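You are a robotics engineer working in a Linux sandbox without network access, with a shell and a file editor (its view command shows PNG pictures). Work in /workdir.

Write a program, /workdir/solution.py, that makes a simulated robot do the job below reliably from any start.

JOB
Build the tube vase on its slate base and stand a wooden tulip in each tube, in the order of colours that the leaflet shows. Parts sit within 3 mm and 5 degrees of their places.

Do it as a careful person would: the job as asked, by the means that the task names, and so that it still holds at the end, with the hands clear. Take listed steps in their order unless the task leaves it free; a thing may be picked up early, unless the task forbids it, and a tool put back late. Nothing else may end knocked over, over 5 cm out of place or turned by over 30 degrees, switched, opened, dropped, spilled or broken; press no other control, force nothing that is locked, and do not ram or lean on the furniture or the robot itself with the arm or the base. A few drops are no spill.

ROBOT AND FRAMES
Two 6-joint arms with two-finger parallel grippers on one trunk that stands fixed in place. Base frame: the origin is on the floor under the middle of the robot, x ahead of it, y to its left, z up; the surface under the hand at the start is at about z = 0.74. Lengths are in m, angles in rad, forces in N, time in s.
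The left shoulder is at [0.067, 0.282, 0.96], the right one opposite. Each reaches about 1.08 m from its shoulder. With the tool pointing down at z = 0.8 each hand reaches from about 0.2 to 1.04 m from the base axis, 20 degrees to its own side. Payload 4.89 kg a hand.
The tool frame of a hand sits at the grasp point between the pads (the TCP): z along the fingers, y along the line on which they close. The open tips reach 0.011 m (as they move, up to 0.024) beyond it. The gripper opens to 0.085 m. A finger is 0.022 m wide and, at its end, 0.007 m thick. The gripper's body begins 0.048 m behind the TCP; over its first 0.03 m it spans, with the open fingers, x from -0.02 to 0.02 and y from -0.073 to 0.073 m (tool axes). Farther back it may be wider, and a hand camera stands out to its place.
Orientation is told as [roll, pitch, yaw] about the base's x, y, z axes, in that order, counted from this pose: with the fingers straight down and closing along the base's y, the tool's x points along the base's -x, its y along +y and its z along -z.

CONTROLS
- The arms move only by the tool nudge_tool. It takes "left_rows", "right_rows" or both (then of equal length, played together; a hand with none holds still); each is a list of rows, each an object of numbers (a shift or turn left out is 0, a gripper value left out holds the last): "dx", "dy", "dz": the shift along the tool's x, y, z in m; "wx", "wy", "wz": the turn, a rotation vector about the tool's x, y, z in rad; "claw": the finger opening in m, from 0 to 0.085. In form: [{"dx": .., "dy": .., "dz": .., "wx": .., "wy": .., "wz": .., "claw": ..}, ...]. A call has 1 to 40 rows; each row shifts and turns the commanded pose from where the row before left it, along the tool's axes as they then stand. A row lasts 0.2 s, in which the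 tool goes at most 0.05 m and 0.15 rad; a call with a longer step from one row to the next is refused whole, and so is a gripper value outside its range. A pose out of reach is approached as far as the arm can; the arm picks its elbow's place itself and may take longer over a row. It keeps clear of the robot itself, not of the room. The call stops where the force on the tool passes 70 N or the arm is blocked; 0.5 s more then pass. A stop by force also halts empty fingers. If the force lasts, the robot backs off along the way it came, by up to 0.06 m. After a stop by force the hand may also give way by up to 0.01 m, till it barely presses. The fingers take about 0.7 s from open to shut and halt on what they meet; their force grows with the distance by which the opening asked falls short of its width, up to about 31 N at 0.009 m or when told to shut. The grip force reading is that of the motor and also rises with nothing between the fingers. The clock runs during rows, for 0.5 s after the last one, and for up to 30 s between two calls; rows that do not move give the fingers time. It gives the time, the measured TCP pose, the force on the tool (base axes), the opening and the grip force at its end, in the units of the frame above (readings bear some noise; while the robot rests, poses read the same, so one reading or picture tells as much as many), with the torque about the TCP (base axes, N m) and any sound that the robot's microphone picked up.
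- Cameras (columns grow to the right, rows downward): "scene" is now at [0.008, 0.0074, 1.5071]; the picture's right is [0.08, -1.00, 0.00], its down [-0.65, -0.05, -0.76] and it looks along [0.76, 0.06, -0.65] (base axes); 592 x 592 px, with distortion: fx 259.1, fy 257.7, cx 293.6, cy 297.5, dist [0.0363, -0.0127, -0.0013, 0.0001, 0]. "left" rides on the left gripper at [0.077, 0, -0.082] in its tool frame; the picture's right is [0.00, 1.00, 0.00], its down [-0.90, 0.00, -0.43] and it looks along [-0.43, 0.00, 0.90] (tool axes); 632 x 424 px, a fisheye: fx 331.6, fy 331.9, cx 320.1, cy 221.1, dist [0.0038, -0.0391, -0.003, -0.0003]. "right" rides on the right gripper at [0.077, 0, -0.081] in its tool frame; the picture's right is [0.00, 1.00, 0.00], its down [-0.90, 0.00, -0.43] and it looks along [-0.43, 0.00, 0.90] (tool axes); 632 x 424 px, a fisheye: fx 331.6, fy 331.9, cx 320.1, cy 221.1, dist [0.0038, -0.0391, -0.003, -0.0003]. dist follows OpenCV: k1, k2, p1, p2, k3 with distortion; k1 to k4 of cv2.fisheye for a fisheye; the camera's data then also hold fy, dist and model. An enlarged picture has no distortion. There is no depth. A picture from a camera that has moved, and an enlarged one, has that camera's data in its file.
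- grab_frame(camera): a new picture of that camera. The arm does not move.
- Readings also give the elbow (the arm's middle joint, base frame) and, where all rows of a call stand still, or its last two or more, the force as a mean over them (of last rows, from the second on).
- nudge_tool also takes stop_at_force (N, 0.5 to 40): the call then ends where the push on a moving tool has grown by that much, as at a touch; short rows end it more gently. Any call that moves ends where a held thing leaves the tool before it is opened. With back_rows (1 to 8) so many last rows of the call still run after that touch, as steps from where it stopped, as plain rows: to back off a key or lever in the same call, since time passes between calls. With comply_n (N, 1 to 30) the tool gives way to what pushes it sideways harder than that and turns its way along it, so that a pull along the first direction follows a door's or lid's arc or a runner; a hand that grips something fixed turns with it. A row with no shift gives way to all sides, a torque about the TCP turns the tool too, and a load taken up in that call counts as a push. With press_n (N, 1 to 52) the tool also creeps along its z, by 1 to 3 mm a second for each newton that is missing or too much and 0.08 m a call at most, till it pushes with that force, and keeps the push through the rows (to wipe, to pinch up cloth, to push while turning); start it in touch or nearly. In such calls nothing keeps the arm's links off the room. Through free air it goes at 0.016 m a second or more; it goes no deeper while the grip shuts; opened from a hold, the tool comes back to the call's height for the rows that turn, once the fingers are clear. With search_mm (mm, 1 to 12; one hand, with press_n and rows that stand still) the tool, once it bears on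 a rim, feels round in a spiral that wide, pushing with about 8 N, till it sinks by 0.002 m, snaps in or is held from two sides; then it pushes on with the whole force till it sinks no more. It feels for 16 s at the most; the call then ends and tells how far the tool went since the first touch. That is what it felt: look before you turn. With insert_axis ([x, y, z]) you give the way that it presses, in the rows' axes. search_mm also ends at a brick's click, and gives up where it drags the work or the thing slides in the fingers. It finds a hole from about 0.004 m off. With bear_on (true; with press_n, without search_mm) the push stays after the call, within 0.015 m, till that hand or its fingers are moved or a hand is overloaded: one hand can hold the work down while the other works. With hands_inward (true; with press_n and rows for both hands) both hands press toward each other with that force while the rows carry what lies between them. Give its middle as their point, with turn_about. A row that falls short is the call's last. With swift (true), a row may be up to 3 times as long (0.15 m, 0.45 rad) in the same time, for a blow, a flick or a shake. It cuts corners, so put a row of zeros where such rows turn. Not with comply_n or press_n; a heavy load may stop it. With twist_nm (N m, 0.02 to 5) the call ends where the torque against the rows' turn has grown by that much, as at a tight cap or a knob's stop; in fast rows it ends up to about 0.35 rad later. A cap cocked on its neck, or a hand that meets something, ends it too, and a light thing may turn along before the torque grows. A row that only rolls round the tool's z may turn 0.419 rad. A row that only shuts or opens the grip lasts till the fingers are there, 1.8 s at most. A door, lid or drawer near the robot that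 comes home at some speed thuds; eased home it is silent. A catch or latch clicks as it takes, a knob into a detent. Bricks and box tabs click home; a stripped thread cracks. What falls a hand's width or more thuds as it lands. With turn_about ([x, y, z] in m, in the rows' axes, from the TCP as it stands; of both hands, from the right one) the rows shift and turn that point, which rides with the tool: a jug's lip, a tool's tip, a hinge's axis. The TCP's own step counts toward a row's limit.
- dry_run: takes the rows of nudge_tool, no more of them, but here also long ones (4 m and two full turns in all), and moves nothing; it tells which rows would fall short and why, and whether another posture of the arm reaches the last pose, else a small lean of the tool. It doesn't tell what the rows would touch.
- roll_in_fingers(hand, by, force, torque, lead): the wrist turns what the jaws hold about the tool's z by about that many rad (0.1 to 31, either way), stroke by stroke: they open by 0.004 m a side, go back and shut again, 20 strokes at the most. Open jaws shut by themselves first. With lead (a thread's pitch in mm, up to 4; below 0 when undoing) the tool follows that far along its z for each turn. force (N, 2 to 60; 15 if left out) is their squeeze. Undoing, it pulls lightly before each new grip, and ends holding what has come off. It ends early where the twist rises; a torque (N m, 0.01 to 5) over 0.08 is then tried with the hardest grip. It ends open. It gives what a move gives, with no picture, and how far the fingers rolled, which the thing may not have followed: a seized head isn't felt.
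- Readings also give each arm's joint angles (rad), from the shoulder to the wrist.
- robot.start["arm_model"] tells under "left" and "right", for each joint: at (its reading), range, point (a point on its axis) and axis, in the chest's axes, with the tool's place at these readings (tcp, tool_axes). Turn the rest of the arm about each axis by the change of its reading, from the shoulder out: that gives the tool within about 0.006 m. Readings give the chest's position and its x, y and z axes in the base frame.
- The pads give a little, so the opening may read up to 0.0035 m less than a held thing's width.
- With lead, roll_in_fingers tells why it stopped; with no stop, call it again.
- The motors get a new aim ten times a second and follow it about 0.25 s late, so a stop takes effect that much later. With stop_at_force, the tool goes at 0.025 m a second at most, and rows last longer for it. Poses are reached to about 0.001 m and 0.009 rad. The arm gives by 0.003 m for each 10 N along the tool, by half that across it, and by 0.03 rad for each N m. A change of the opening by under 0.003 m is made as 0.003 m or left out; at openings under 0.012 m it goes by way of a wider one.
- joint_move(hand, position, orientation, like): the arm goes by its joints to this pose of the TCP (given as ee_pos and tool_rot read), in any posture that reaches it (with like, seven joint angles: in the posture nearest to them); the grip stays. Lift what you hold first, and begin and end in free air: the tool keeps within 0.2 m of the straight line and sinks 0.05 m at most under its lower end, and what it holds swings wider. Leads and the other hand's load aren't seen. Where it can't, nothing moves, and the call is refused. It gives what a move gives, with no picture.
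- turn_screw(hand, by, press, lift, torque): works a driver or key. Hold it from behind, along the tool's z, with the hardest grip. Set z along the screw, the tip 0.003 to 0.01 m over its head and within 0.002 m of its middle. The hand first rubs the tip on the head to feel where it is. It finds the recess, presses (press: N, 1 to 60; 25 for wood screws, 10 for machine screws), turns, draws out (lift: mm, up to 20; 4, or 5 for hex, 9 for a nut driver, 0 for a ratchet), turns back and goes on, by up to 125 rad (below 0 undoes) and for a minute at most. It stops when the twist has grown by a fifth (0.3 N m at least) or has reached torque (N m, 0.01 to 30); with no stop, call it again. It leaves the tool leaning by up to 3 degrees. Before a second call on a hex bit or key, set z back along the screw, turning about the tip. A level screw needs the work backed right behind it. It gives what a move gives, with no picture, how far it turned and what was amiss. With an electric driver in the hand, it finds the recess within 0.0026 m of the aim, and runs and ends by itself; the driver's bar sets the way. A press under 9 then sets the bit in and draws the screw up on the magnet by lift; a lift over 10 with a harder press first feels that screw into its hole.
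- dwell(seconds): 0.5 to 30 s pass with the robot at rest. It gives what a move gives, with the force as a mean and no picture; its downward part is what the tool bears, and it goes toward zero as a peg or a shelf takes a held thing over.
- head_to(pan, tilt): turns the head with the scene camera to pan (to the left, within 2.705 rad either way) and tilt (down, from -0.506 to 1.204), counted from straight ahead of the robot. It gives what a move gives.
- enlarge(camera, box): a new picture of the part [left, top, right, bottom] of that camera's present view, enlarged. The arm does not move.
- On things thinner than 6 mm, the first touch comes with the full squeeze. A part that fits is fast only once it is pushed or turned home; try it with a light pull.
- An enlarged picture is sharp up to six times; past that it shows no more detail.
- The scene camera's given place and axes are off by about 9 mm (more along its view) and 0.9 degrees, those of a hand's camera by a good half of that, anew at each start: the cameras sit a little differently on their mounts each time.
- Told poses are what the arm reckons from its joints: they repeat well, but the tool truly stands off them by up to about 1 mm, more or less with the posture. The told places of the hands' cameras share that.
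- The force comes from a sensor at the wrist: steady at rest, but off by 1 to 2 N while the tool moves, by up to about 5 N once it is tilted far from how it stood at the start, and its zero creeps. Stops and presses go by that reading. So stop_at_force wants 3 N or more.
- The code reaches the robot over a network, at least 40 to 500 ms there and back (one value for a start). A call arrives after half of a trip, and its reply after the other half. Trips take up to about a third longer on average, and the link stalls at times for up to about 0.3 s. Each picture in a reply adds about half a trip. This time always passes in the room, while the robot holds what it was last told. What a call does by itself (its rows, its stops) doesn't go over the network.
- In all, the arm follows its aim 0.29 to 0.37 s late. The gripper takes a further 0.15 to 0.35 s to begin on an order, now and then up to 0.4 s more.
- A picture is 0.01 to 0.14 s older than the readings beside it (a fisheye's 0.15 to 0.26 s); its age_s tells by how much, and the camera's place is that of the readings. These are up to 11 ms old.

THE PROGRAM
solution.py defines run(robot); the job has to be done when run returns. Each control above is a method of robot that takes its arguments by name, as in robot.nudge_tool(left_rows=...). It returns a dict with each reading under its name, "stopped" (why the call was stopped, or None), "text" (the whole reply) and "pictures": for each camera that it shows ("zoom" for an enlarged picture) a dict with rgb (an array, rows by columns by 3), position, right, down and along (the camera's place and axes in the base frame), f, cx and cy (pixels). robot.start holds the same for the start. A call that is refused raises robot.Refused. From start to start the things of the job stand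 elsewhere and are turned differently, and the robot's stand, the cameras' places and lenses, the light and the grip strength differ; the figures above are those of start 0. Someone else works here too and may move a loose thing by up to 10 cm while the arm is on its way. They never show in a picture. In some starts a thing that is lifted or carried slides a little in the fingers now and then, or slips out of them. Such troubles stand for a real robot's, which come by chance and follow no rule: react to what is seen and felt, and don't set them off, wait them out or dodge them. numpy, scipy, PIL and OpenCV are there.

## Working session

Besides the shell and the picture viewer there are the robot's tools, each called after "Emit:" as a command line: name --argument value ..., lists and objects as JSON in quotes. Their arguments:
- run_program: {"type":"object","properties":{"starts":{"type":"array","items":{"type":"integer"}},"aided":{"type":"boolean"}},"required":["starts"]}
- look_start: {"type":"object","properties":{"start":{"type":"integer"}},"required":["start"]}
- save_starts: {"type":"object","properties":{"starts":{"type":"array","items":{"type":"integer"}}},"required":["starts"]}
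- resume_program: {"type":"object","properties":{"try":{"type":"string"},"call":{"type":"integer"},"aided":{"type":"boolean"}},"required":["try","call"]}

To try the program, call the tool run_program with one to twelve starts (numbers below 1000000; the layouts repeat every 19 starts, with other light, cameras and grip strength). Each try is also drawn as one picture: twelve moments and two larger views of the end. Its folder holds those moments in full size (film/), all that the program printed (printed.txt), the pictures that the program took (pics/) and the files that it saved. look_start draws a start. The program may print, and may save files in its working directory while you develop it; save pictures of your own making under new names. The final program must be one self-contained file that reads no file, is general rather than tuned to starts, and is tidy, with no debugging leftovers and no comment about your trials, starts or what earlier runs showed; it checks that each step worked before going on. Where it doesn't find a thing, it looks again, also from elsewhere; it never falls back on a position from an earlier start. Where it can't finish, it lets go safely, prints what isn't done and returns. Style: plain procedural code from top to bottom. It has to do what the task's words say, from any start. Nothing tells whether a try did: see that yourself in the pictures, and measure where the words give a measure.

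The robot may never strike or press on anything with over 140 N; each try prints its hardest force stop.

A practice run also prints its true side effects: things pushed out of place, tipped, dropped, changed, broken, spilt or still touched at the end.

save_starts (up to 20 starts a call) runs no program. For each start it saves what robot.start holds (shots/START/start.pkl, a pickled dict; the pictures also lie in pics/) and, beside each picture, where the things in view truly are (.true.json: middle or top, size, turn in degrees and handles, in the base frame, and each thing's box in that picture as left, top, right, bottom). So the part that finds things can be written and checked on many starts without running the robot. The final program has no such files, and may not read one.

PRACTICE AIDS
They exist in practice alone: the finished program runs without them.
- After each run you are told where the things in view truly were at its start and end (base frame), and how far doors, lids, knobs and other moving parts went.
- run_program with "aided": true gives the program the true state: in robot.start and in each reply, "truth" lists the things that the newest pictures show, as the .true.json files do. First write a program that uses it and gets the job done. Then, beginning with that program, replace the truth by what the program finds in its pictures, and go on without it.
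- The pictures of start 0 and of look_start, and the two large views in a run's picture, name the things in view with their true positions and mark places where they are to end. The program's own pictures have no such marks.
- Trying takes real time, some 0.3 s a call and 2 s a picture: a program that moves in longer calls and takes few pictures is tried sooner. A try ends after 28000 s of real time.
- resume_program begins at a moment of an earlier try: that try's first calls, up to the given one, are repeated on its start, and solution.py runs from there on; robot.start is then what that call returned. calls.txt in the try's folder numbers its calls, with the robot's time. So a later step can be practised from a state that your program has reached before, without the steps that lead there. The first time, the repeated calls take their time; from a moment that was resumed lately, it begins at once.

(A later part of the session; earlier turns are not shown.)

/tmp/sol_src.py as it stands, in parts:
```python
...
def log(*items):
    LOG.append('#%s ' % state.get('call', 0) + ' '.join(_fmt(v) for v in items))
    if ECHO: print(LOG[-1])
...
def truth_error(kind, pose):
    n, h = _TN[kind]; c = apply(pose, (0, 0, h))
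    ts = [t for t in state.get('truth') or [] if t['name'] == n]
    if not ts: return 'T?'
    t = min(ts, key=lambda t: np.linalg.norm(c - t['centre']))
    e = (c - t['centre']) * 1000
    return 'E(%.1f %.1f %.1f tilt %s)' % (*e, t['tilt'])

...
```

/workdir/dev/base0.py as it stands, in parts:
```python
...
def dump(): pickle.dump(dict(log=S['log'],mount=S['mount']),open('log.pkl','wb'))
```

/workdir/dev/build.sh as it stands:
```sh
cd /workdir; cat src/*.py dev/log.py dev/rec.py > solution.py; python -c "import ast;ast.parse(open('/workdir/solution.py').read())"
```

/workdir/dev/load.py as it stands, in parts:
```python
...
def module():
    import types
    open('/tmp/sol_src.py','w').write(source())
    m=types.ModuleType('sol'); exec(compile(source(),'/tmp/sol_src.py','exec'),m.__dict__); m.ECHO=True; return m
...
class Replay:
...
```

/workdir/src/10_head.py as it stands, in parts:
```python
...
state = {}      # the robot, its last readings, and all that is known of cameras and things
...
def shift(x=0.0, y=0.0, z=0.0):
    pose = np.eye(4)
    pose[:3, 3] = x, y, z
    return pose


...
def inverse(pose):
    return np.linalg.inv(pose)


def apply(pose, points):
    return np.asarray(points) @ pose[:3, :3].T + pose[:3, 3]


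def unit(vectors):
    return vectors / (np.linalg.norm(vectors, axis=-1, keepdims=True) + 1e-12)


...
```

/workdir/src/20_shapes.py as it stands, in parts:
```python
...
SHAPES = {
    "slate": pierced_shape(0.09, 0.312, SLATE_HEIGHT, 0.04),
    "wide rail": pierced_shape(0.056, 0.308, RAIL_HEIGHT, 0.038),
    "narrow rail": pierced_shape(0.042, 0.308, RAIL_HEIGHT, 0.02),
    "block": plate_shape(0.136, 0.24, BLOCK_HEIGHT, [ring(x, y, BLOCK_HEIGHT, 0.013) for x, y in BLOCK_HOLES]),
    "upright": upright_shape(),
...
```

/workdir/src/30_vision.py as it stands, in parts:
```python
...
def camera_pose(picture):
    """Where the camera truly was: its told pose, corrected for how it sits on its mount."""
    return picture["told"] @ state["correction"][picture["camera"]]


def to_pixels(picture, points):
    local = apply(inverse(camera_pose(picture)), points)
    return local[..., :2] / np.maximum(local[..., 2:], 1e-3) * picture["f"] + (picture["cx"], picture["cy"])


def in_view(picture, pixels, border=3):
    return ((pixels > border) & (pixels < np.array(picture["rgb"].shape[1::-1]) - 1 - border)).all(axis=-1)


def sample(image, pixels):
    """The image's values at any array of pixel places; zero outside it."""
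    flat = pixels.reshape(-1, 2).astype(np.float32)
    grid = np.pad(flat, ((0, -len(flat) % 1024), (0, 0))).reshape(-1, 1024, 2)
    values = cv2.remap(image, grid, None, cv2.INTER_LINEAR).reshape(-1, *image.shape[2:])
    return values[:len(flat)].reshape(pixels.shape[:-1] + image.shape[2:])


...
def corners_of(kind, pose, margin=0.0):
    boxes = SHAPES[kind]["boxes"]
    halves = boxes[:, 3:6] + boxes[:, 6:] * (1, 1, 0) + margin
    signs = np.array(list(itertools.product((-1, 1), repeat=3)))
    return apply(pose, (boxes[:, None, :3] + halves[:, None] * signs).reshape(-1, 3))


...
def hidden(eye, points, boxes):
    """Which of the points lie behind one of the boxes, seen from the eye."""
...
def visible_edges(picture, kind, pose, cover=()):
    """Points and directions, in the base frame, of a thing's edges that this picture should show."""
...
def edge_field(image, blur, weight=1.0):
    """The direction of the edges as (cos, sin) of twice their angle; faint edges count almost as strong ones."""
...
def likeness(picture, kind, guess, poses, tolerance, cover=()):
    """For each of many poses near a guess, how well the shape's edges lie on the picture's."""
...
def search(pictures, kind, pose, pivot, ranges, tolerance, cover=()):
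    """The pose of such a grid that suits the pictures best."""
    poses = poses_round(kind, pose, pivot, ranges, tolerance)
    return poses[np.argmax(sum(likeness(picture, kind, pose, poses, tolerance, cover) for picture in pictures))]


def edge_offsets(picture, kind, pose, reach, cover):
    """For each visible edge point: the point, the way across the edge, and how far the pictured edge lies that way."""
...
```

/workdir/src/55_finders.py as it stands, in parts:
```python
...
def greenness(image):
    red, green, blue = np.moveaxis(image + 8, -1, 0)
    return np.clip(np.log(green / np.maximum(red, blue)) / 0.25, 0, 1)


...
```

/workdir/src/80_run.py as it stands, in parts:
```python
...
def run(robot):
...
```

```bash
cd /workdir && sh dev/build.sh && cat dev/why.py dev/lg.sh dev/fin.py
```

```text
import numpy as np
def why(m,hand,pose,balls,boxes):
    arm,strain=m.arm_balls(hand,pose[None]); out=['strain %.2f'%strain[0]]
    for nm,c,r in (('grip',m.apply(pose,balls[:,:3]),balls[:,3]),('arm',arm[0,:,:3],arm[0,:,3])):
        g=m.gaps_to(c,r,boxes); i,j=np.unravel_index(g.argmin(),g.shape)
        out.append(f'{nm} gap {g.min()*1000:.1f} box at {np.round(boxes[0][i][:3,3],3)} half {boxes[1][i]} ball {np.round(balls[j],3) if nm=="grip" else j}')
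    print(' | '.join(out))
# usage: lg.sh RUN [exclude regex]
sed -n '/colours/,$p' /workdir/runs/$1/log.txt | grep -v -E "${2:-XXXX}|: force$|^  File|^    [a-z~_ ]|^Traceback" | cut -c1-260
from load import *
for run in sys.argv[1:]:
    log=pickle.load(open(f'/workdir/runs/{run}/rec.pkl','rb'))
    T=[r['truth'] for _,_,r in log if r.get('truth')][-1]
    tubes=[t for t in T if t['name']=='glass tube']
    print(run)
    for t in sorted([t for t in T if t['name']=='wooden tulip'],key=lambda t:-t['centre'][1]):
        u=min(tubes,key=lambda u:np.linalg.norm(np.subtract(u['centre'],t['centre'])[:2]))
        print('  ',np.round(np.subtract(t['centre'],u['centre'])*1000),'tilt',t['tilt'],'yaw',t['yaw'],'tube tilt',u['tilt'],{k:v for k,v in t.items() if k not in('name','centre','yaw','tilt','box')} if t is T[-1] else '')
print([t for t in T if t['name']=='wooden tulip'][0])
```

Emit:
run_program --starts '[0,44,39,80]' --aided true

```text
start 0: the program ran to its end; ended at 1039 s after 623 calls; force stops 0; side effects: none; picture: runs/018_start0/film.png
truly, at the start (base frame, m): slate base middle [0.812, -0.001, 0.752], turned -85.0 degrees; oak upright middle [0.733, -0.255, 0.822], turned -90.0 degrees; oak upright middle [0.733, -0.335, 0.822], turned -90.0 degrees; wide rail middle [0.582, -0.011, 0.746], turned -79.0 degrees; narrow rail middle [0.69, -0.01, 0.746], turned -91.0 degrees; glass tube middle [0.928, -0.416, 0.809], turned 147.0 degrees; wooden tulip middle [0.706, 0.317, 0.77], turned -89.0 degrees; glass tube middle [0.567, -0.292, 0.809], turned -15.0 degrees; wooden tulip middle [0.708, 0.217, 0.77], turned -89.0 degrees; glass tube middle [0.964, -0.171, 0.809], turned 4.0 degrees; wooden tulip middle [0.704, 0.417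, 0.77], turned -89.0 degrees; glass tube middle [1.011, -0.11, 0.809], turned 21.0 degrees; wooden tulip middle [0.707, 0.267, 0.77], turned -89.0 degrees; glass tube middle [0.909, -0.313, 0.809], turned 136.0 degrees; wooden tulip middle [0.705, 0.367, 0.77], turned -89.0 degrees; tulip rest middle [0.704, 0.318, 0.756], turned -89.0 degrees
truly, at the end (base frame, m): slate base middle [0.812, -0.001, 0.752], turned -85.0 degrees; oak upright middle [0.824, -0.135, 0.814], turned -85.0 degrees; oak upright middle [0.799, 0.132, 0.814], turned -85.0 degrees; wide rail middle [0.811, -0.001, 0.806], turned -85.0 degrees; narrow rail middle [0.811, -0.001, 0.866], turned -84.0 degrees; glass tube middle [0.803, 0.095, 0.827], turned -163.0 degrees; wooden tulip middle [0.805, 0.098, 0.886], turned -117.0 degrees; glass tube middle [0.821, -0.096, 0.827], turned 95.0 degrees; wooden tulip middle [0.837, 0.068, 0.858], turned 98.0 degrees; glass tube middle [0.806, 0.047, 0.827], turned 39.0 degrees; wooden tulip middle [0.814, 0.003, 0.887], turned -127.0 degrees; glass tube middle [0.816, -0.049, 0.827], turned 56.0 degrees; wooden tulip middle [0.818, -0.046, 0.886], turned -101.0 degrees; glass tube middle [0.811, 0.0, 0.827], turned -174.0 degrees; wooden tulip middle [0.821, -0.092, 0.886], turned -87.0 degrees; dipping dish middle [0.676, -0.516, 0.756], turned 180.0 degrees
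Not done: the fourth tulip from the right.

start 44: the program ran to its end; ended at 1113 s after 612 calls; force stops 0; side effects: none; picture: runs/018_start44/film.png
truly, at the start (base frame, m): slate base middle [0.87, -0.008, 0.752], turned -89.0 degrees; oak upright middle [0.789, -0.246, 0.822], turned -92.0 degrees; oak upright middle [0.787, -0.326, 0.822], turned -92.0 degrees; wide rail middle [0.653, -0.042, 0.746], turned -92.0 degrees; narrow rail middle [0.762, 0.007, 0.746], turned -82.0 degrees; glass tube middle [0.717, -0.237, 0.809], turned -74.0 degrees; wooden tulip middle [0.748, 0.325, 0.77], turned -91.0 degrees; glass tube middle [1.028, -0.237, 0.809], turned -149.0 degrees; wooden tulip middle [0.746, 0.225, 0.77], turned -91.0 degrees; glass tube middle [0.636, -0.266, 0.809], turned 163.0 degrees; wooden tulip middle [0.75, 0.425, 0.77], turned -91.0 degrees; glass tube middle [0.695, -0.351, 0.809], turned -22.0 degrees; wooden tulip middle [0.747, 0.275, 0.77], turned -91.0 degrees; glass tube middle [0.638, -0.323, 0.809], turned 36.0 degrees; wooden tulip middle [0.749, 0.375, 0.77], turned -91.0 degrees; tulip rest middle [0.746, 0.325, 0.756], turned -91.0 degrees
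truly, at the end (base frame, m): slate base middle [0.87, -0.008, 0.752], turned -89.0 degrees; oak upright middle [0.867, 0.127, 0.814], turned -89.0 degrees; oak upright middle [0.873, -0.141, 0.814], turned -89.0 degrees; wide rail middle [0.871, -0.007, 0.806], turned 91.0 degrees; narrow rail middle [0.871, -0.007, 0.866], turned -89.0 degrees; glass tube middle [0.87, 0.04, 0.827], turned -28.0 degrees; wooden tulip middle [0.87, 0.092, 0.886], turned -108.0 degrees; glass tube middle [0.868, 0.089, 0.827], turned -118.0 degrees; wooden tulip middle [0.872, 0.043, 0.886], turned -104.0 degrees; glass tube middle [0.871, -0.055, 0.827], turned -135.0 degrees; wooden tulip middle [0.872, -0.004, 0.886], turned -126.0 degrees; glass tube middle [0.871, -0.008, 0.827], turned 39.0 degrees; wooden tulip middle [0.867, -0.058, 0.886], turned -104.0 degrees; glass tube middle [0.872, -0.103, 0.827], turned 53.0 degrees; wooden tulip middle [0.871, -0.099, 0.886], turned -104.0 degrees
The vase is built and the tulips stand in the leaflet's order.

start 39: the program ran to its end; ended at 1054 s after 714 calls; force stops 0; side effects: none; picture: runs/018_start39/film.png
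truly, at the start (base frame, m): slate base middle [0.806, -0.016, 0.752], turned -99.0 degrees; oak upright middle [0.733, -0.255, 0.822], turned -90.0 degrees; oak upright middle [0.733, -0.335, 0.822], turned -90.0 degrees; wide rail middle [0.579, 0.0, 0.746], turned -88.0 degrees; narrow rail middle [0.655, -0.006, 0.746], turned -89.0 degrees; glass tube middle [0.953, -0.1, 0.809], turned -40.0 degrees; wooden tulip middle [0.747, 0.308, 0.77], turned -94.0 degrees; glass tube middle [0.61, -0.234, 0.809], turned -118.0 degrees; wooden tulip middle [0.739, 0.208, 0.77], turned -94.0 degrees; glass tube middle [0.94, -0.399, 0.809], turned -97.0 degrees; wooden tulip middle [0.754, 0.407, 0.77], turned -94.0 degrees; glass tube middle [0.569, -0.285, 0.809], turned -63.0 degrees; wooden tulip middle [0.743, 0.258, 0.77], turned -94.0 degrees; glass tube middle [0.878, -0.364, 0.809], turned -58.0 degrees; wooden tulip middle [0.75, 0.358, 0.77], turned -94.0 degrees; tulip rest middle [0.744, 0.309, 0.756], turned -94.0 degrees
truly, at the end (base frame, m): slate base middle [0.806, -0.016, 0.752], turned -99.0 degrees; oak upright middle [0.785, -0.148, 0.815], turned -100.0 degrees; oak upright middle [0.817, 0.056, 0.77], turned -38.0 degrees; wide rail middle [0.81, -0.017, 0.794], turned -101.0 degrees; narrow rail middle [0.655, -0.006, 0.746], turned -89.0 degrees; glass tube middle [0.953, -0.1, 0.809], turned -40.0 degrees; wooden tulip middle [0.747, 0.308, 0.77], turned -94.0 degrees; glass tube middle [0.61, -0.234, 0.809], turned -118.0 degrees; wooden tulip middle [0.739, 0.208, 0.77], turned -94.0 degrees; glass tube middle [0.94, -0.399, 0.809], turned -97.0 degrees; wooden tulip middle [0.754, 0.407, 0.77], turned -94.0 degrees; glass tube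 middle [0.569, -0.285, 0.809], turned -63.0 degrees; wooden tulip middle [0.743, 0.258, 0.77], turned -94.0 degrees; glass tube middle [0.878, -0.364, 0.809], turned -58.0 degrees; wooden tulip middle [0.75, 0.358, 0.77], turned -94.0 degrees; dipping dish middle [0.676, -0.516, 0.756], turned 180.0 degrees
Setting the wide rail: the wide rail cannot be brought to its place as it is held.
Setting the wide rail: the wide rail has not stayed on its seat.
Setting the wide rail: the wide rail has not stayed on its seat.
Setting the wide rail: the wide rail has not stayed on its seat.
Setting the wide rail: the wide rail has not stayed on its seat.
Setting the wide rail: the wide rail has not stayed on its seat.
Not done: the left upright, the wide rail, the narrow rail, the first tube from the left, the second tube from the left, the third tube from the left, the fourth tube from the left, the fifth tube from the left, the first tulip from the right, the second tulip from the right, the third tulip from the right, the fourth tulip from the right, the fifth tulip from the right.

start 80: the program ran to its end; ended at 980 s after 604 calls; force stops 0; side effects: none; picture: runs/018_start80/film.png
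truly, at the start (base frame, m): slate base middle [0.78, -0.021, 0.752], turned -87.0 degrees; oak upright middle [0.733, -0.255, 0.822], turned -90.0 degrees; oak upright middle [0.733, -0.335, 0.822], turned -90.0 degrees; wide rail middle [0.591, -0.052, 0.746], turned -93.0 degrees; narrow rail middle [0.674, -0.01, 0.746], turned -93.0 degrees; glass tube middle [0.916, -0.39, 0.809], turned 63.0 degrees; wooden tulip middle [0.733, 0.298, 0.77], turned -92.0 degrees; glass tube middle [0.944, -0.28, 0.809], turned -22.0 degrees; wooden tulip middle [0.729, 0.198, 0.77], turned -92.0 degrees; glass tube middle [0.958, -0.074, 0.809], turned 165.0 degrees; wooden tulip middle [0.737, 0.398, 0.77], turned -92.0 degrees; glass tube middle [0.658, -0.352, 0.809], turned -38.0 degrees; wooden tulip middle [0.731, 0.248, 0.77], turned -92.0 degrees; glass tube middle [0.648, -0.276, 0.809], turned -6.0 degrees; wooden tulip middle [0.735, 0.348, 0.77], turned -92.0 degrees; tulip rest middle [0.731, 0.299, 0.756], turned -92.0 degrees
truly, at the end (base frame, m): slate base middle [0.78, -0.021, 0.752], turned -87.0 degrees; oak upright middle [0.786, -0.154, 0.814], turned -87.0 degrees; oak upright middle [0.773, 0.113, 0.814], turned -87.0 degrees; wide rail middle [0.78, -0.02, 0.806], turned -87.0 degrees; narrow rail middle [0.78, -0.02, 0.866], turned -87.0 degrees; glass tube middle [0.775, 0.076, 0.827], turned 126.0 degrees; wooden tulip middle [0.773, 0.08, 0.886], turned -103.0 degrees; glass tube middle [0.778, 0.028, 0.827], turned 11.0 degrees; wooden tulip middle [0.78, 0.024, 0.886], turned -77.0 degrees; glass tube middle [0.785, -0.116, 0.827], turned -162.0 degrees; wooden tulip middle [0.784, -0.018, 0.886], turned -123.0 degrees; glass tube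 middle [0.78, -0.02, 0.827], turned 21.0 degrees; wooden tulip middle [0.785, -0.065, 0.886], turned -99.0 degrees; glass tube middle [0.782, -0.068, 0.827], turned 42.0 degrees; wooden tulip middle [0.786, -0.112, 0.886], turned -102.0 degrees; dipping dish middle [0.676, -0.516, 0.756], turned 180.0 degrees
The vase is built and the tulips stand in the leaflet's order.
```

```bash
cd /workdir && cat > dev/lg.sh <<'E'
# usage: lg.sh RUN [exclude regex]
grep -v -E "${2:-XXXX}|: force$|^  File|^    [a-z~_ ]|^Traceback|snapshot" /workdir/runs/$1/log.txt | cut -c1-${3:-220}
E
sh dev/lg.sh 018_start39 "watch| side| flat|strip|leaflet| tulip " | head -90
```

```text
#35 calibration 50 50 0.7398 [[-0.0015 -0.0003 -0.0065 -0.0055 -0.008 -0.0047] [-0.0031 -0.0021 -0.0016 0.0042 -0.0031 0.0031]]
#39 upright [0.732 -0.2555 0.7729] [0.0007 -0.0024 0.004] 0.9025
#41 upright [0.7318 -0.3354 0.7727] [0.0009 -0.0012 0.0024] 0.8925
#47 tube [0.9531 -0.0999] 0.7962 0.6648
#50 tube [0.94 -0.3994] 0.593 0.6551
#53 tube [0.8776 -0.3644] 0.5435 0.6565
#56 tube [0.6099 -0.2337] 0.4637 0.715
#59 tube [0.744 -0.2815] 0.4113 0.396
#62 tube [0.9062 -0.6017] 0.3349 0.3877
#65 tube [0.7798 -0.2715] 0.3161 0.3628
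#71 tube [0.7438 -0.2816] 0.4264 0.3781
#74 tube [0.8777 -0.3645] 0.3503 0.6677
#77 tube [0.905 -0.5992] 0.331 0.413
#80 tube [0.7799 -0.2716] 0.3147 0.3703
#83 tube [1.114 -0.0027] 0.3018 0.3421
#90 tube [0.779 0.1515] 0.429 0.4118
#93 tube [0.4495 -0.5411] 0.3673 0.4329
#96 tube [0.5691 -0.2851] 0.3494 0.7152
#99 plan 0.05017 (second upright right) ([0.002 -0.5012 0] 0.002132)
#101 spot second upright [1.061 0.8837 -0.0019 -0.0009 -0.0005 27.94] 0.9129 E(-0.2 0.4 1.2 tilt 0)
#104 spot second upright [-0.8301 -0.4827 -0.0075 -0.0183 -0.0019 -31.47] 0.8894 E(-1.0 -0.1 1.1 tilt 0)
#107 gap 0.012 35.6 [-0.2 -0.5 -2.1]
#108 place 0.04909 ([-0.0804 -0.4933 0] -0.1616)
#112 hold second upright [-0.495 1.12 0.8862 1.323 1.929 0.136] 0.8881 [0.8884 0.7725] E(-0.5 -1.2 0.6 tilt 0) E(-0.9 0.1 1.5 tilt 0)
#115 vase [0.2573 -0.104 -0.0817 0.0395 0.0133 1.452] 0.7382 E(0.4 -0.4 -0.3 tilt 0)
#117 hold second upright [0.76 -0.0827 -1.271 0.0294 1.644 0.5635] 0.8817 [0.8988 0.7816] E(-0.7 0.7 1.5 tilt 0) E(0.0 0.5 0.2 tilt 0)
#122 lowered [-0.4717 0.2376] [0.7248 0.1595 3.089] [-0.6 0.1 4.8] False
#124 hold second upright [0.359 -0.1192 -0.0129 0.8454 1.777 0.3812] 0.9315 [0.8856 0.7701] E(0.3 0.3 0.4 tilt 0) E(0.6 0.2 0.4 tilt 0)
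#124 misfit 0.5363 0.1508 0.004463
#129 seated second upright [-0.2408 -0.1884 0.7294] 0.08266 0.8862 E(0.5 -0.3 1.0 tilt 0)
#129 plan 0.1011 (first upright right) ([0.0017 -0.2524 0] 0.003951)
#132 spot first upright [0.775 0.0507 -0.0025 0.0009 0.0015 -9.929] 0.9092 E(-0.3 -0.4 1.4 tilt 0)
#137 spot first upright [-0.2905 0.524 -0.008 -0.0035 -0.001 14.75] 0.8879 E(-0.6 0.1 1.4 tilt 0)
#143 gap 0.012 35.6 [0.1 0.3 -0.7]
#144 place 0.02166 ([-0.0396 -0.2455 0] -0.1602)
#148 hold first upright [-0.1354 0.7959 -0.2607 -0.2435 -1.813 -0.6389] 0.8737 [0.8215 0.7143] E(-0.8 -0.4 0.4 tilt 0) E(-0.8 0.4 0.1 tilt 0)
#151 vase [0.3682 0.5316 -0.0012 0.0047 0.0028 2.929] 0.6588 E(0.5 0.2 -0.3 tilt 0)
#153 hold first upright [0.666 0.2184 0.096 -0.1875 2.846 -0.1947] 0.9236 [0.7902 0.6871] E(-0.2 0.3 0.7 tilt 0) E(0.4 0.4 0.8 tilt 0)
#158 lowered [0.339 0.5043] [0.3156 0.9922 7.269] [-3 -0.9 8.2] False
#160 hold first upright [-0.2402 -0.0293 -0.395 0.4186 0.4843 -0.2045] 0.94 [0.7755 0.6743] E(0.8 0.0 0.2 tilt 0) E(0.5 0.0 -0.2 tilt 0)
#160 misfit 0.1229 0.5973 0.006843
#165 seated first upright [-0.4998 -0.3548 0.5781] 0.3255 0.7821 E(-0.2 -0.2 0.8 tilt 0)
#165 plan 0.6212 (wide rail right) ([0 -0 0] 1.611)
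#168 spot wide rail [1.169 0.0167 0.0037 -0.0041 -0.0001 0.8023] 0.8906 E(1.0 0.0 -0.2 tilt 0)
#173 spot wide rail [-0.5502 -0.8551 0.0185 0.0057 0.0004 -19.05] 0.6844 E(2.5 -95.9 -0.2 tilt 0)
#179 gap 0.056 35.1 [-0.2 -0.1 0.6]
#180 place 0.1468 ([0.005 -0.0008 0] 1.414)
#182 vase [0.5654 -0.2522 -0.0015 -0.0028 0.0145 -1.291] 0.7611 E(1.0 -0.2 -0.3 tilt 0)
#186 hold wide rail [-0.4757 -0.3419 0.4721 2.142 -0.0131 -0.3354] 0.6299 [0.4899 0.426] E(-13.8 -94.5 -0.2 tilt 0) E(-13.6 -95.0 0.3 tilt 0)
#189 hold wide rail [0.2186 0.265 0.2754 3.43 2.221 0.7893] 0.5952 [0.5167 0.4493] E(-13.4 -95.1 -0.3 tilt 0) E(-13.6 -94.9 -0.0 tilt 0)
#194 lowered [0.7734 0.5764] [1.192 -1.644 13.76] [-0.7 -0.4 3.4] False
#196 hold wide rail [-4.324 -0.2314 4.603 0.655 -298.5 1.148] 0.421 [0.0881 0.1249] E(-13.2 -85.4 -43.9 tilt 27) E(-13.4 -88.0 -39.2 tilt 27)
#196 misfit 0.9012 3.4 0.3122
#197 place 0.3942 ([0.2886 -0.04 0] -1.73)
#200 vase [-0.1127 0.1216 -0.0029 -0.0013 0.003 0.6725] 0.4503 E(0.9 -0.0 -0.3 tilt 0)
#204 hold wide rail [-1.545 0.3659 -3.775 -2.194 -147.5 0.9441] 0.4799 [0.0779 0.3016] E(15.9 94.0 -10.1 tilt 9) E(16.5 95.4 -14.4 tilt 9)
#205 place 0.3931 ([0.434 -0.0654 0] -1.73)
#207 vase [-0.2964 0.1958 0.0162 -0.0039 -0.007 -1.015] 0.4767 E(0.6 0.2 -0.3 tilt 0)
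#211 hold wide rail [0.4174 0.0951 -0.4844 -2.764 -2.394 0.6217] 0.459 [0.3497 0.3041] E(15.6 95.7 0.0 tilt 1) E(15.6 95.2 -0.5 tilt 1)
#214 hold wide rail [1.049 0.0666 0.2517 -2.881 0.4552 0.249] 0.5159 [0.3536 0.3075] E(15.7 95.9 0.7 tilt 1) E(15.6 94.8 0.9 tilt 1)
#219 lowered [0.2914 0.7136] [0.6824 0.9181 10.16] [-0.7 -0.9 7.5] False
#221 hold wide rail [-3.342 -0.4592 0.0936 -0.6072 -299.7 0.3629] 0.4047 [0.0545 0.2024] E(14.0 84.8 -41.4 tilt 26) E(13.9 86.8 -42.2 tilt 26)
#221 misfit 0.8471 0.3603 0.3075
#222 TROUBLE the wide rail cannot be brought to its place as it is held
#229 spot slate [-0.6245 -0.7507 0.0919 -0.0672 0.0125 -0.9708] 0.5387 E(-0.1 -0.4 -0.2 tilt 0)
#238 spot block [0.8374 0.1649 0.1328 0.0178 -0.0217 1.281] 0.6711 T?
#241 spot wide rail [-4.303 3.709 -0.0346 -0.0069 0.0004 9.135] 0.33 E(-1.8 -95.6 7.6 tilt 0)
#244 spot narrow rail [0.2892 0.1153 0.1059 0.0132 -0.009 0.7667] 0.8156 E(0.5 0.7 -0.1 tilt 0)
#247 spot tube 1 [0.6204 -0.379 0.0867 0.0041 -0.0032 0] 0.6319 E(0.7 -0.3 -0.1 tilt 0)
#250 spot tube 2 [0.6577 -0.0416 0.1118 -0.0021 -0.0064 0] 0.5613 E(0.6 -0.4 -0.1 tilt 0)
#253 spot tube 3 [0.7058 -0.2347 0.0855 -0.0011 -0.0064 0] 0.6236 E(0.3 -0.7 -0.1 tilt 0)
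#256 spot tube 4 [0.5481 -0.2688 0.1019 -0.0111 -0.016 0] 0.6802 E(0.4 0.0 -0.1 tilt 0)
#259 spot tube 5 [0.0917 -0.204 0.0671 -0.0011 -0.0004 0] 0.6961 E(0.1 -0.3 -0.1 tilt 0)
#279 leads wide rail ((0.41 E(0.5 0.1 -0.6 tilt 0)) (0.41 E(0.5 0.1 -0.7 tilt 0)) (0.38 E(2.4 0.3 -3.2 tilt 0)) (0.29 E(-0.1 48.1 -1.0 tilt 0)) (0.29 E(-0.2 48.0 -0.8 tilt 0)) (0.2 E(2.8 -95.1 -1.4 tilt 0)) (0.14 E(-0.2 
#286 examined wide rail [0.5758 0.0986 0.7464] [0.0015 -0.0005 1] 0.4053 0.8068 E(-0.2 0.6 0.4 tilt 0)
#286 plan 0.5476 (wide rail right) ([0.0005 0.0015 0] 1.59)
#288 spot wide rail [1.73 -0.406 -0.0098 -0.023 -0.0004 -0.3773] 0.8692 E(1.6 0.3 0.3 tilt 0)
#293 spot wide rail [-0.5458 -0.0476 -0.058 -0.0243 -0.0003 0.6501] 0.9279 E(1.0 0.2 0.3 tilt 0)
#299 gap 0.056 35.7 [0 -0.2 0.1]
#300 place 0.1392 ([0.0044 -0.0007 0] 1.411)
#302 vase [1.028 -0.0637 0.0351 0.0145 0.0021 1.454] 0.7258 E(0.9 -0.7 -0.1 tilt 0)
#306 hold wide rail [-0.0618 -0.1853 0.2697 3.689 -2.002 -1.686] 0.8251 [0.8364 0.7273] E(0.9 -0.2 0.3 tilt 0) E(1.0 -0.3 0.6 tilt 0)
#309 hold wide rail [0.4034 0.0415 -0.0552 4.979 1.888 -1.288] 0.7988 [0.8826 0.7675] E(1.1 -0.3 0.4 tilt 0) E(1.1 0.1 0.3 tilt 0)
#314 lowered [0.7562 -0.0313] [0.8181 -3.549 11.63] [-0.8 0.6 2.2] False
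#316 hold wide rail [0.6904 -0.4356 -0.3546 -0.4416 20.45 0.0883] 0.7966 [0.8619 0.7509] E(0.7 0.1 0.3 tilt 2) E(1.2 0.6 -0.0 tilt 2)
#316 misfit 1.276 -3.89 0.03197
#321 seated wide rail [0.3191 0.236 -7.87] 1.966 0.4428 E(1.4 0.7 4.0 tilt 5)
#321 TROUBLE the wide rail has not stayed on its seat
#328 seated wide rail [0.0135 -0.4442 -6.694] 1.1 0.3842 E(0.9 -0.0 5.2 tilt 5)
#331 spot slate [0.2819 0.4877 0.1805 -0.0782 -0.0052 -9.334] 0.5258 E(1.3 -0.2 0.0 tilt 0)
```

```bash
cd /workdir && sh dev/lg.sh 018_start0 "watch| side| flat|strip|leaflet| tulip \[|tube \[" | sed -n '/plan.*tulip/,$p' | cut -c1-190; grep -E "TROUBLE|leads|examined" runs/018_start0/log.txt runs/018_start44/log.txt | cut -c1-250
```

```text
#391 plan 0.7678 (tulip 4 left) ([-0.0023 0.2209 0] 0.01035)
#394 spot tulip 4 [-0.6078 0.771 0.0047 0.0001 -0.0011 18.08] 0.514 E(-1.3 3.1 -0.9 tilt 90)
#399 spot tulip 4 [-0.2234 -1.007 0.0039 -0 -0.0004 -2.483] 0.6656 E(-1.5 2.0 -0.9 tilt 90)
#405 gap 0.0077 30.7 [-0.4 0.7 -0.9]
#406 place 0.5365 ([-0.2244 -1.328 0] -0.1673)
#410 hold tulip 4 [-0.9026 0.5958 4.202 0.7694 7.734 -0.005] 0.4185 [0.5748 0.5016] E(1.1 1.0 -1.0 tilt 0) E(0.2 1.8 3.2 tilt 0)
#412 vase [0.7724 -0.2998 -0.0002 -0.024 -0.024 2.636] 0.799 E(-0.8 1.5 -0.2 tilt 0)
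#414 hold tulip 4 [0.846 0.1491 0.4277 -0.1344 -0.5225 -0.0008] 0.5766 [0.5511 0.4792] E(0.3 1.6 3.0 tilt 0) E(1.1 1.7 3.4 tilt 0)
#419 lowered [0.3291 -0.2752] [0.514 -0.0366 4.596] [1.8 -1 0.7] False
#421 hold tulip 4 [-0.7992 0.0194 -1.674 -0.5092 0.6963 0.0103] 0.7162 [0.4517 0.3928] E(0.8 0.9 2.7 tilt 0) E(0.0 1.0 1.0 tilt 0)
#421 misfit 0.8245 -0.03047 0.004394
#426 seated tulip 4 [1.57 -2.659 0.5356] 3.434 0.5968 E(0.2 1.9 -0.4 tilt 3)
#426 plan 0.6409 (tulip 2 left) ([-0.0026 0.3708 0] 0.006998)
#429 spot tulip 2 [-1.832 -0.1197 0.0056 0 -0.0006 23.37] 0.5749 E(-1.2 2.7 -1.4 tilt 90)
#434 spot tulip 2 [0.5915 -0.6671 0.0056 -0 0.0001 -4.913] 0.6815 E(-0.6 1.9 -1.4 tilt 90)
#440 gap 0.0077 31.2 [-1.1 -0.4 -2]
#441 place 0.4924 ([-0.4977 -1.095 0] -0.4265)
#445 hold tulip 2 [-0.5903 0.9274 2.73 0.0267 -2.363 0.0065] 0.5467 [0.5875 0.5109] E(1.0 -0.2 -0.7 tilt 0) E(0.8 0.9 2.0 tilt 0)
#447 vase [-0.5621 -0.1242 -0.0077 -0.0274 -0.0152 -0.197] 0.7974 E(-1.3 1.4 -0.2 tilt 0)
#449 hold tulip 2 [-0.7213 0.0077 1.046 0.176 10.61 0.0025] 0.6451 [0.6165 0.5361] E(1.0 1.8 1.9 tilt 0) E(0.3 2.2 3.0 tilt 0)
#454 lowered [0.5755 0.0038] [0.4683 -0.8789 5.511] [1.6 -1 0.7] False
#456 hold tulip 2 [-0.6262 -0.2162 -0.4267 -0.4961 -0.93 0.005] 0.7036 [0.331 0.2878] E(-0.2 1.7 2.9 tilt 0) E(-0.8 1.7 2.4 tilt 0)
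#456 misfit 0.7192 -0.8828 0.004499
#461 seated tulip 2 [0.7006 -6.187 2.209] 4.716 0.6256 E(-0.5 2.7 1.1 tilt 4)
#461 plan 1.201 (tulip 5 left) ([0.2448 0.3788 0] 0.06203)
#464 spot tulip 5 [-0.5545 0.4855 0.0032 0 -0.0005 21.65] 0.6491 E(0.1 3.3 -2.1 tilt 90)
#469 spot tulip 5 [0.2425 -0.6027 0.001 -0 0 -7.989] 0.7788 E(0.4 2.5 -2.1 tilt 90)
#475 gap 0.0079 30.3 [-1 0.2 -1.7]
#476 place 0.4884 ([-0.4967 -1.092 0] -0.4267)
#480 hold tulip 5 [-2.805 0.9249 2.594 -0.3499 4.316 -0.0106] 0.6231 [0.5971 0.5175] E(2.4 -0.1 -1.9 tilt 0) E(0.2 1.9 0.7 tilt 0)
#482 vase [0.382 -0.3314 0.0146 -0.0282 -0.0152 -0.0342] 0.7492 E(-0.9 1.1 -0.2 tilt 0)
#484 hold tulip 5 [0.488 -0.1554 1.09 -0.5007 0.5091 0.0027] 0.5767 [0.5771 0.5019] E(0.4 2.0 1.0 tilt 0) E(0.8 1.7 2.1 tilt 0)
#489 lowered [0.1708 0.0029] [0.2381 -0.4761 2.965] [2.2 -0.9 0.9] False
#491 hold tulip 5 [-0.5873 -0.1512 0.997 -0.4347 -0.1702 0.0021] 0.8243 [0.3737 0.3249] E(0.2 1.1 2.1 tilt 0) E(-0.4 1.2 3.1 tilt 0)
#491 misfit 0.8395 -0.4758 0.002958
#496 seated tulip 5 [1.928 -1.551 1.989] 2.761 0.5478 E(0.4 1.6 0.2 tilt 3)
#496 plan 0.7296 (tulip 3 left) ([-0.0025 0.2213 0] 0.01132)
#499 spot tulip 3 [-1.013 0.554 0.0021 -0 -0.0004 11.91] 0.6348 E(-0.2 2.5 -1.5 tilt 90)
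#504 spot tulip 3 [-1.001 -0.0561 0.0031 -0 -0.0003 -1.948] 0.6541 E(-1.2 2.4 -1.5 tilt 90)
#510 gap 0.0077 30.7 [-0.4 0.2 -1.1]
#511 place 0.6009 ([-0.222 -1.333 0] -0.1649)
#515 hold tulip 3 [8.195 0.9208 17.49 0.5033 -258.9 0.1946] 0.4618 [0.0708 0.0894] E(-50.1 9.2 -47.3 tilt 72) E(-39.4 8.4 -29.1 tilt 72)
#516 place 0.4548 ([-0.6952 -0.843 0] -0.689)
#520 hold tulip 3 [6.75 0.2278 -6.213 0.0736 -191.9 0.0413] 0.3888 [0.0201 0.0666] E(-35.2 30.3 -16.9 tilt 87) E(-30.7 26.9 -20.6 tilt 87)
#521 place 0.2301 ([0.0847 -0.8968 0] 0.09543)
#525 hold tulip 3 [-3.087 0.3044 2.725 -0.1428 7.443 0.0464] 0.4276 [0.1205 0.0989] E(-44.0 -2.8 -12.6 tilt 97) E(-47.1 -2.8 -10.0 tilt 97)
#527 vase [-0.0393 0.0897 0.0643 -0.0206 -0.0041 1.018] 0.6787 E(-0.9 1.2 -0.1 tilt 0)
#529 hold tulip 3 [-3.441 -0.0739 -28.36 -0.0208 12.34 0.0068] 0.4814 [0.0596 0.0842] E(-46.9 -2.7 -10.0 tilt 97) E(-50.3 -3.1 -38.6 tilt 97)
#535 lowered [-0.1717 -0.1527] [0.5564 -4.315 4.549] [0.9 -0.3 0.9] False
#537 hold tulip 3 [-1.612 -0.7135 -0.985 -0.5448 -8.469 -0.0738] 0.5237 [0.163 0.0515] E(-7.6 44.7 -5.9 tilt 3) E(-8.9 43.9 -6.8 tilt 3)
#537 misfit 0.945 -5.179 0.01294
#542 seated tulip 3 [17.35 -12.41 -1.392] 5.583 0.4707 E(-0.5 38.5 -3.6 tilt 3)
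#542 plan 0.5436 (tulip 1 left) ([-0.0029 0.2206 0] 0.013)
#545 spot tulip 1 [0.6736 0.2773 0.0063 0 -0.0021 11.27] 0.6794 E(-0.9 2.7 -0.7 tilt 90)
#550 spot tulip 1 [-1.588 -0.3043 0.0042 -0 -0.0008 1.432] 0.6979 E(-2.5 2.4 -0.6 tilt 90)
#556 gap 0.0077 30.7 [-0.3 -0.8 -1.2]
#557 place 0.4655 ([-0.8593 -1.046 0] -0.6876)
#561 hold tulip 1 [0.3562 0.9881 5.552 0.1062 36.24 0.0107] 0.5911 [0.4151 0.4645] E(0.7 0.5 -2.9 tilt 2) E(1.3 1.3 2.6 tilt 2)
#563 vase [-0.3826 -0.435 -0.0379 -0.0073 -0.0025 -0.6796] 0.764 E(-1.3 0.7 -0.2 tilt 0)
#565 hold tulip 1 [-0.9422 -0.1266 -1.722 -0.0828 -3.756 -0.0017] 0.6351 [0.5678 0.4938] E(1.4 1.0 3.0 tilt 0) E(0.6 1.5 1.2 tilt 0)
#570 lowered [0.245 -0.574] [1.49 -0.4264 6.635] [2.3 -0.8 0.8] False
#572 hold tulip 1 [-0.0818 0.0191 -0.2098 -0.6335 11.45 0.0001] 0.7886 [0.441 0.3835] E(0.6 1.7 0.9 tilt 0) E(0.5 1.8 0.7 tilt 0)
#572 misfit 0.5211 -0.3368 0.005289
#577 seated tulip 1 [-1.57 -1.919 1.843] 3.88 0.7014 E(0.7 1.4 0.9 tilt 4)
#584 seated second upright [0.4585 0.5285 0.7501] 0.09179 0.8996 E(-0.9 1.7 1.1 tilt 0)
#587 seated first upright [-0.0274 0.7171 1.018] 0.3114 0.869 E(-0.6 1.8 1.4 tilt 0)
#590 seated wide rail [-0.1918 1.654 0.6218] 0.2298 0.8137 E(-0.6 2.3 0.5 tilt 0)
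#593 seated narrow rail [-0.0893 1.815 0.4806] 0.4418 0.7743 E(-0.6 2.5 0.3 tilt 0)
#596 seated tube 1 [0.3671 0.9489 1.306] 0.2465 0.6242 E(-1.4 1.5 1.1 tilt 0)
#599 seated tube 4 [-0.1875 -0.037 1.137] 0.3508 0.6574 E(-0.2 0.8 1.0 tilt 0)
#602 seated tube 3 [-0.0986 1.06 0.7489] 0.2865 0.7398 E(-0.5 1.1 0.6 tilt 0)
#605 seated tube 2 [-0.5585 0.7284 0.8373] 0.2377 0.6626 E(-1.1 1.8 0.7 tilt 0)
#608 seated tube 5 [0.2385 1.363 1.411] 0.1639 0.6598 E(-0.8 1.4 1.3 tilt 0)
#611 seated tulip 4 [-6.927 -9.6 4.068] 5.26 0.6119 E(-4.7 -2.9 2.9 tilt 3)
#614 seated tulip 2 [-0.8316 -4.52 1.507] 4.482 0.6076 E(-0.0 2.6 0.5 tilt 4)
#617 seated tulip 5 [0.7143 -0.6174 1.816] 2.741 0.6587 E(0.3 1.4 0.0 tilt 3)
#620 seated tulip 3 [0.3075 -11.3 0.027] 2.688 0.3706 E(-8.7 38.7 -1.8 tilt 3)
#623 seated tulip 1 [-1.27 -2.432 1.838] 4.081 0.5786 E(0.7 1.8 0.8 tilt 4)
```

```bash
cd /workdir/dev && cat > mk2.py <<'E'
# replay runs and keep every verification fit: (tag, kind, pose, pictures, cover)
from load import *
import multiprocessing as mp, inspect
def go(run):
    m=module(); m.ECHO=False; m.snapshot=lambda:None; m.print=lambda *a:None
    rp=Replay(run); out=[]; real=m.refine
    def refine(pictures,kind,pose,pivot,slack,cover=(),**kw):
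        r=real(pictures,kind,pose,pivot,slack,cover,**kw); tag=inspect.stack()[1].function
        if tag in ('spot','measure_hold','is_seated','measure_vase','examine'):
            m.state['truth']=rp.log[rp.i][2].get('truth')
            e=dict(run=run,call=rp.i,tag=tag,kind=kind,pose=r[0],guess=pose,pivot=pivot,slack=slack,share=r[1],cover=list(cover),err=m.truth_error(kind,r[0]),shape=m.SHAPES[kind] if kind=='vase' else None,correction=dict(m.state['correction']),
                   pics=[{k:(cv2.imencode('.png',v,[16,1])[1] if k=='rgb' else v) for k,v in p.items() if isinstance(k,str) and k!='image'} for p in pictures])
            if out and out[-1]['call']==e['call'] and tag=='measure_hold':
                L=lambda x:sum(m.likeness(p,kind,x['pose'],x['pose'][None],0.0007,cover)[0] for p in pictures)
                if L(e)>1.15*L(out[-1]): out[-1]=e
            else: out.append(e)
        return r
    m.refine=refine
    try: m.run(rp)
    except End as e: print(run,'END',e)
    pickle.dump(out,open(f'/tmp/fits_{run}.pkl','wb')); return run,len(out),rp.i
if __name__=='__main__':
    cv2.setNumThreads(1)
    for l in mp.Pool(2,maxtasksperchild=1).imap(go,sys.argv[1:]): print(l,flush=True)
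E
OMP_NUM_THREADS=1 timeout 1500 python mk2.py 018_start0 018_start39 018_start44 018_start80
```

```text
('018_start0', 114, 623)
('018_start39', 142, 714)
('018_start44', 113, 612)
('018_start80', 112, 604)
```

```bash
cd /workdir/dev && cat > p1.py <<'E'
from load import *
import multiprocessing as mp, re
def entries(m,run):
    for e in pickle.load(open(f'/tmp/fits_{run}.pkl','rb')):
        m.state['correction']=e['correction']
        if e['shape']: m.SHAPES['vase']=e['shape']
        P=[]
        for p in e['pics']:
            p=dict(p); p['rgb']=cv2.imdecode(p['rgb'],1); p['image']=cv2.GaussianBlur(p['rgb'].astype(np.float32),(0,0),0.7); P.append(p)
        x=re.findall(r'-?\d+\.\d',e['err']); e['dist']=np.linalg.norm([float(v) for v in x[:3]]) if x else 0.0
        yield e,P
def pointwise(m,P,kind,pose,cover):
    """per point: place along the part, orientation match (raw field), near-edge flag, greenness"""
    out=[]
    for p in P:
        pts,dirs=m.visible_edges(p,kind,pose,cover)
        if len(pts)<10: continue
        _,_,off,trust=m.edge_offsets(p,kind,pose,0.001,cover)
        dist=np.median(m.apply(m.inverse(m.camera_pose(p)),pts)[:,2]); blur=round(max(0.8,0.0007*p['f']/dist)*2)/2
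        if ('field',blur) not in p: p['field',blur]=m.edge_field(p['image'],blur)
        px=m.to_pixels(p,pts); x,y=m.unit(m.to_pixels(p,pts+1e-4*dirs)-px).T
        f=m.sample(p['field',blur],px); L=f[:,0]*(x*x-y*y)+f[:,1]*2*x*y
        loc=m.apply(m.inverse(pose),pts)
        out.append(np.c_[loc[:,2 if kind in m.SLENDER else 1],L,trust*(np.abs(off)<0.0006),np.full(len(L),p['f']/dist)])
    return np.vstack(out) if out else np.zeros((0,4))
def stem_green(m,P,pose,cover):
    g=[]
    for p in P:
        pts=m.apply(pose,[(0,0,z) for z in np.arange(0.003,0.2,0.003)]); px=m.to_pixels(p,pts); eye=m.camera_pose(p)[:3,3]
        ok=m.in_view(p,px)&~m.hidden(eye,pts,p['cover']+list(cover))
        g+=list(m.greenness(m.sample(p['image'],px))[ok])
    return np.mean(g) if g else np.nan
def measures(m,P,kind,pose,cover):
    A=pointwise(m,P,kind,pose,cover)
    if len(A)<20: return [0]*5
    c=m.corners_of(kind,np.eye(4))[:,2 if kind in m.SLENDER else 1]; u=(A[:,0]-c.min())/(c.max()-c.min())
    S=[A[s] for s in (u<0.15,(u>=0.15)&(u<=0.85),u>0.85) if s.sum()>=20]
    extra=stem_green(m,P,pose,cover) if kind=='tulip' else 0
    return [A[:,2].mean(),min(s[:,2].mean() for s in S),A[:,1].mean(),min(s[:,1].mean() for s in S),extra]
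def go(run):
    m=module(); m.ECHO=False; R=[]; rng=np.random.default_rng(1)
    for e,P in entries(m,run):
        kind=e['kind']
        if run=='018_start39' and e['call']>310: continue
        R.append((e['tag'],kind,e['dist']<5.5,run,e['call'],e['dist'],measures(m,P,kind,e['pose'],e['cover'])))
        if e['dist']<5.5:
            ax=e['pose'][:3,2 if kind in m.SLENDER else 1]; a=rng.uniform(0,6.28)
            for d in ([ax*0.048*rng.choice([-1,1])] if e['tag']!='is_seated' else [])+[np.array([np.cos(a),np.sin(a),0])*rng.uniform(.02,.05)]:
                g=m.shift(*d)@e['pose']; pv=m.shift(*d)@e['pivot']
                pose=m.search(P,kind,g,pv,(0.006,0.006,0.002,0,0.02,0.02),0.001,e['cover']); pose,sh,_=m.refine(P,kind,pose,pv,e['slack'],e['cover'])
                R.append((e['tag'],kind,False,run,e['call'],-1 if abs(m.unit(d)@ax)>0.99 else -2,measures(m,P,kind,pose,e['cover'])))
    return R
if __name__=='__main__':
    cv2.setNumThreads(1)
    R=sum(mp.Pool(2).map(go,sys.argv[1:]),[]); pickle.dump(R,open('/tmp/p1.pkl','wb'))
    np.set_printoptions(precision=2,suppress=True,linewidth=200)
    for key in sorted({(r[1].split()[-1],r[0]) for r in R}):
        S=[r for r in R if (r[1].split()[-1],r[0])==key]
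        T=np.array([r[6] for r in S if r[2]]); s='%-8s %-12s n=%2d true min %s'%(*key,len(T),T.min(0))
        for nm,F in (('along',[r[6] for r in S if r[5]==-1]),('aside',[r[6] for r in S if r[5]==-2]),('real',[r[6] for r in S if r[5]>=5.5])):
            if F: s+=f' | {nm} {np.nanmax(F,axis=0)}'
        print(s)
E
OMP_NUM_THREADS=1 timeout 570 python p1.py 018_start0 018_start39 018_start44 018_start80
```

```text
block    spot         n= 1 true min [0.67 0.61 0.37 0.32 0.  ] | along [0.58 0.38 0.28 0.05 0.  ]
rail     examine      n= 1 true min [0.81 0.77 0.41 0.4  0.  ] | along [0.62 0.29 0.27 0.01 0.  ] | aside [ 0.32  0.28  0.03 -0.02  0.  ]
rail     is_seated    n=12 true min [0.7  0.61 0.27 0.23 0.  ] | along [0.62 0.41 0.16 0.09 0.  ] | aside [0.67 0.42 0.21 0.04 0.  ]
rail     measure_hold n=20 true min [0.54 0.41 0.26 0.18 0.  ] | along [0.74 0.43 0.31 0.14 0.  ] | aside [0.58 0.44 0.14 0.12 0.  ] | real [0.63 0.4  0.21 0.05 0.  ]
rail     spot         n=16 true min [0.78 0.58 0.39 0.34 0.  ] | along [0.91 0.91 0.41 0.41 0.  ] | aside [0.42 0.38 0.07 0.06 0.  ] | real [0.69 0.48 0.29 0.14 0.  ]
tube     is_seated    n=30 true min [0.62 0.59 0.13 0.1  0.  ] | aside [0.5  0.47 0.05 0.06 0.  ]
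tube     measure_hold n=45 true min [0.68 0.63 0.13 0.08 0.  ] | along [0.75 0.7  0.18 0.17 0.  ] | aside [0.58 0.57 0.14 0.07 0.  ]
tube     spot         n=35 true min [0.56 0.42 0.09 0.07 0.  ] | along [0.68 0.64 0.14 0.13 0.  ] | aside [0.53 0.43 0.09 0.06 0.  ]
tulip    is_seated    n=27 true min [0.46 0.2  0.15 0.01 0.6 ] | aside [0.5  0.48 0.11 0.1  0.47] | real [0.61 0.49 0.15 0.08 0.55]
tulip    measure_hold n=42 true min [0.4  0.2  0.14 0.04 0.64] | along [0.75 0.61 0.17 0.07 0.86] | aside [0.59 0.52 0.22 0.14 0.65] | real [0.49 0.45 0.08 0.02 0.33]
tulip    spot         n=35 true min [0.49 0.21 0.16 0.06 0.98] | along [0.81 0.68 0.18 0.15 1.  ] | aside [0.67 0.61 0.14 0.08 1.  ]
upright  is_seated    n=14 true min [0.78 0.62 0.28 0.1  0.  ] | aside [0.5  0.49 0.12 0.05 0.  ]
upright  measure_hold n=25 true min [0.88 0.57 0.33 0.04 0.  ] | along [0.64 0.64 0.21 0.19 0.  ] | aside [0.54 0.48 0.1  0.07 0.  ]
upright  spot         n=16 true min [0.8  0.62 0.21 0.12 0.  ] | along [0.82 0.81 0.29 0.2  0.  ] | aside [0.77 0.76 0.22 0.18 0.  ]
vase     measure_vase n=48 true min [0.46 0.35 0.09 0.03 0.  ] | along [0.76 0.52 0.24 0.13 0.  ] | aside [0.58 0.49 0.1  0.07 0.  ]
vase     spot         n= 1 true min [0.54 0.4  0.2  0.06 0.  ] | along [0.4  0.24 0.09 0.   0.  ] | aside [0.29 0.28 0.02 0.01 0.  ]
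```

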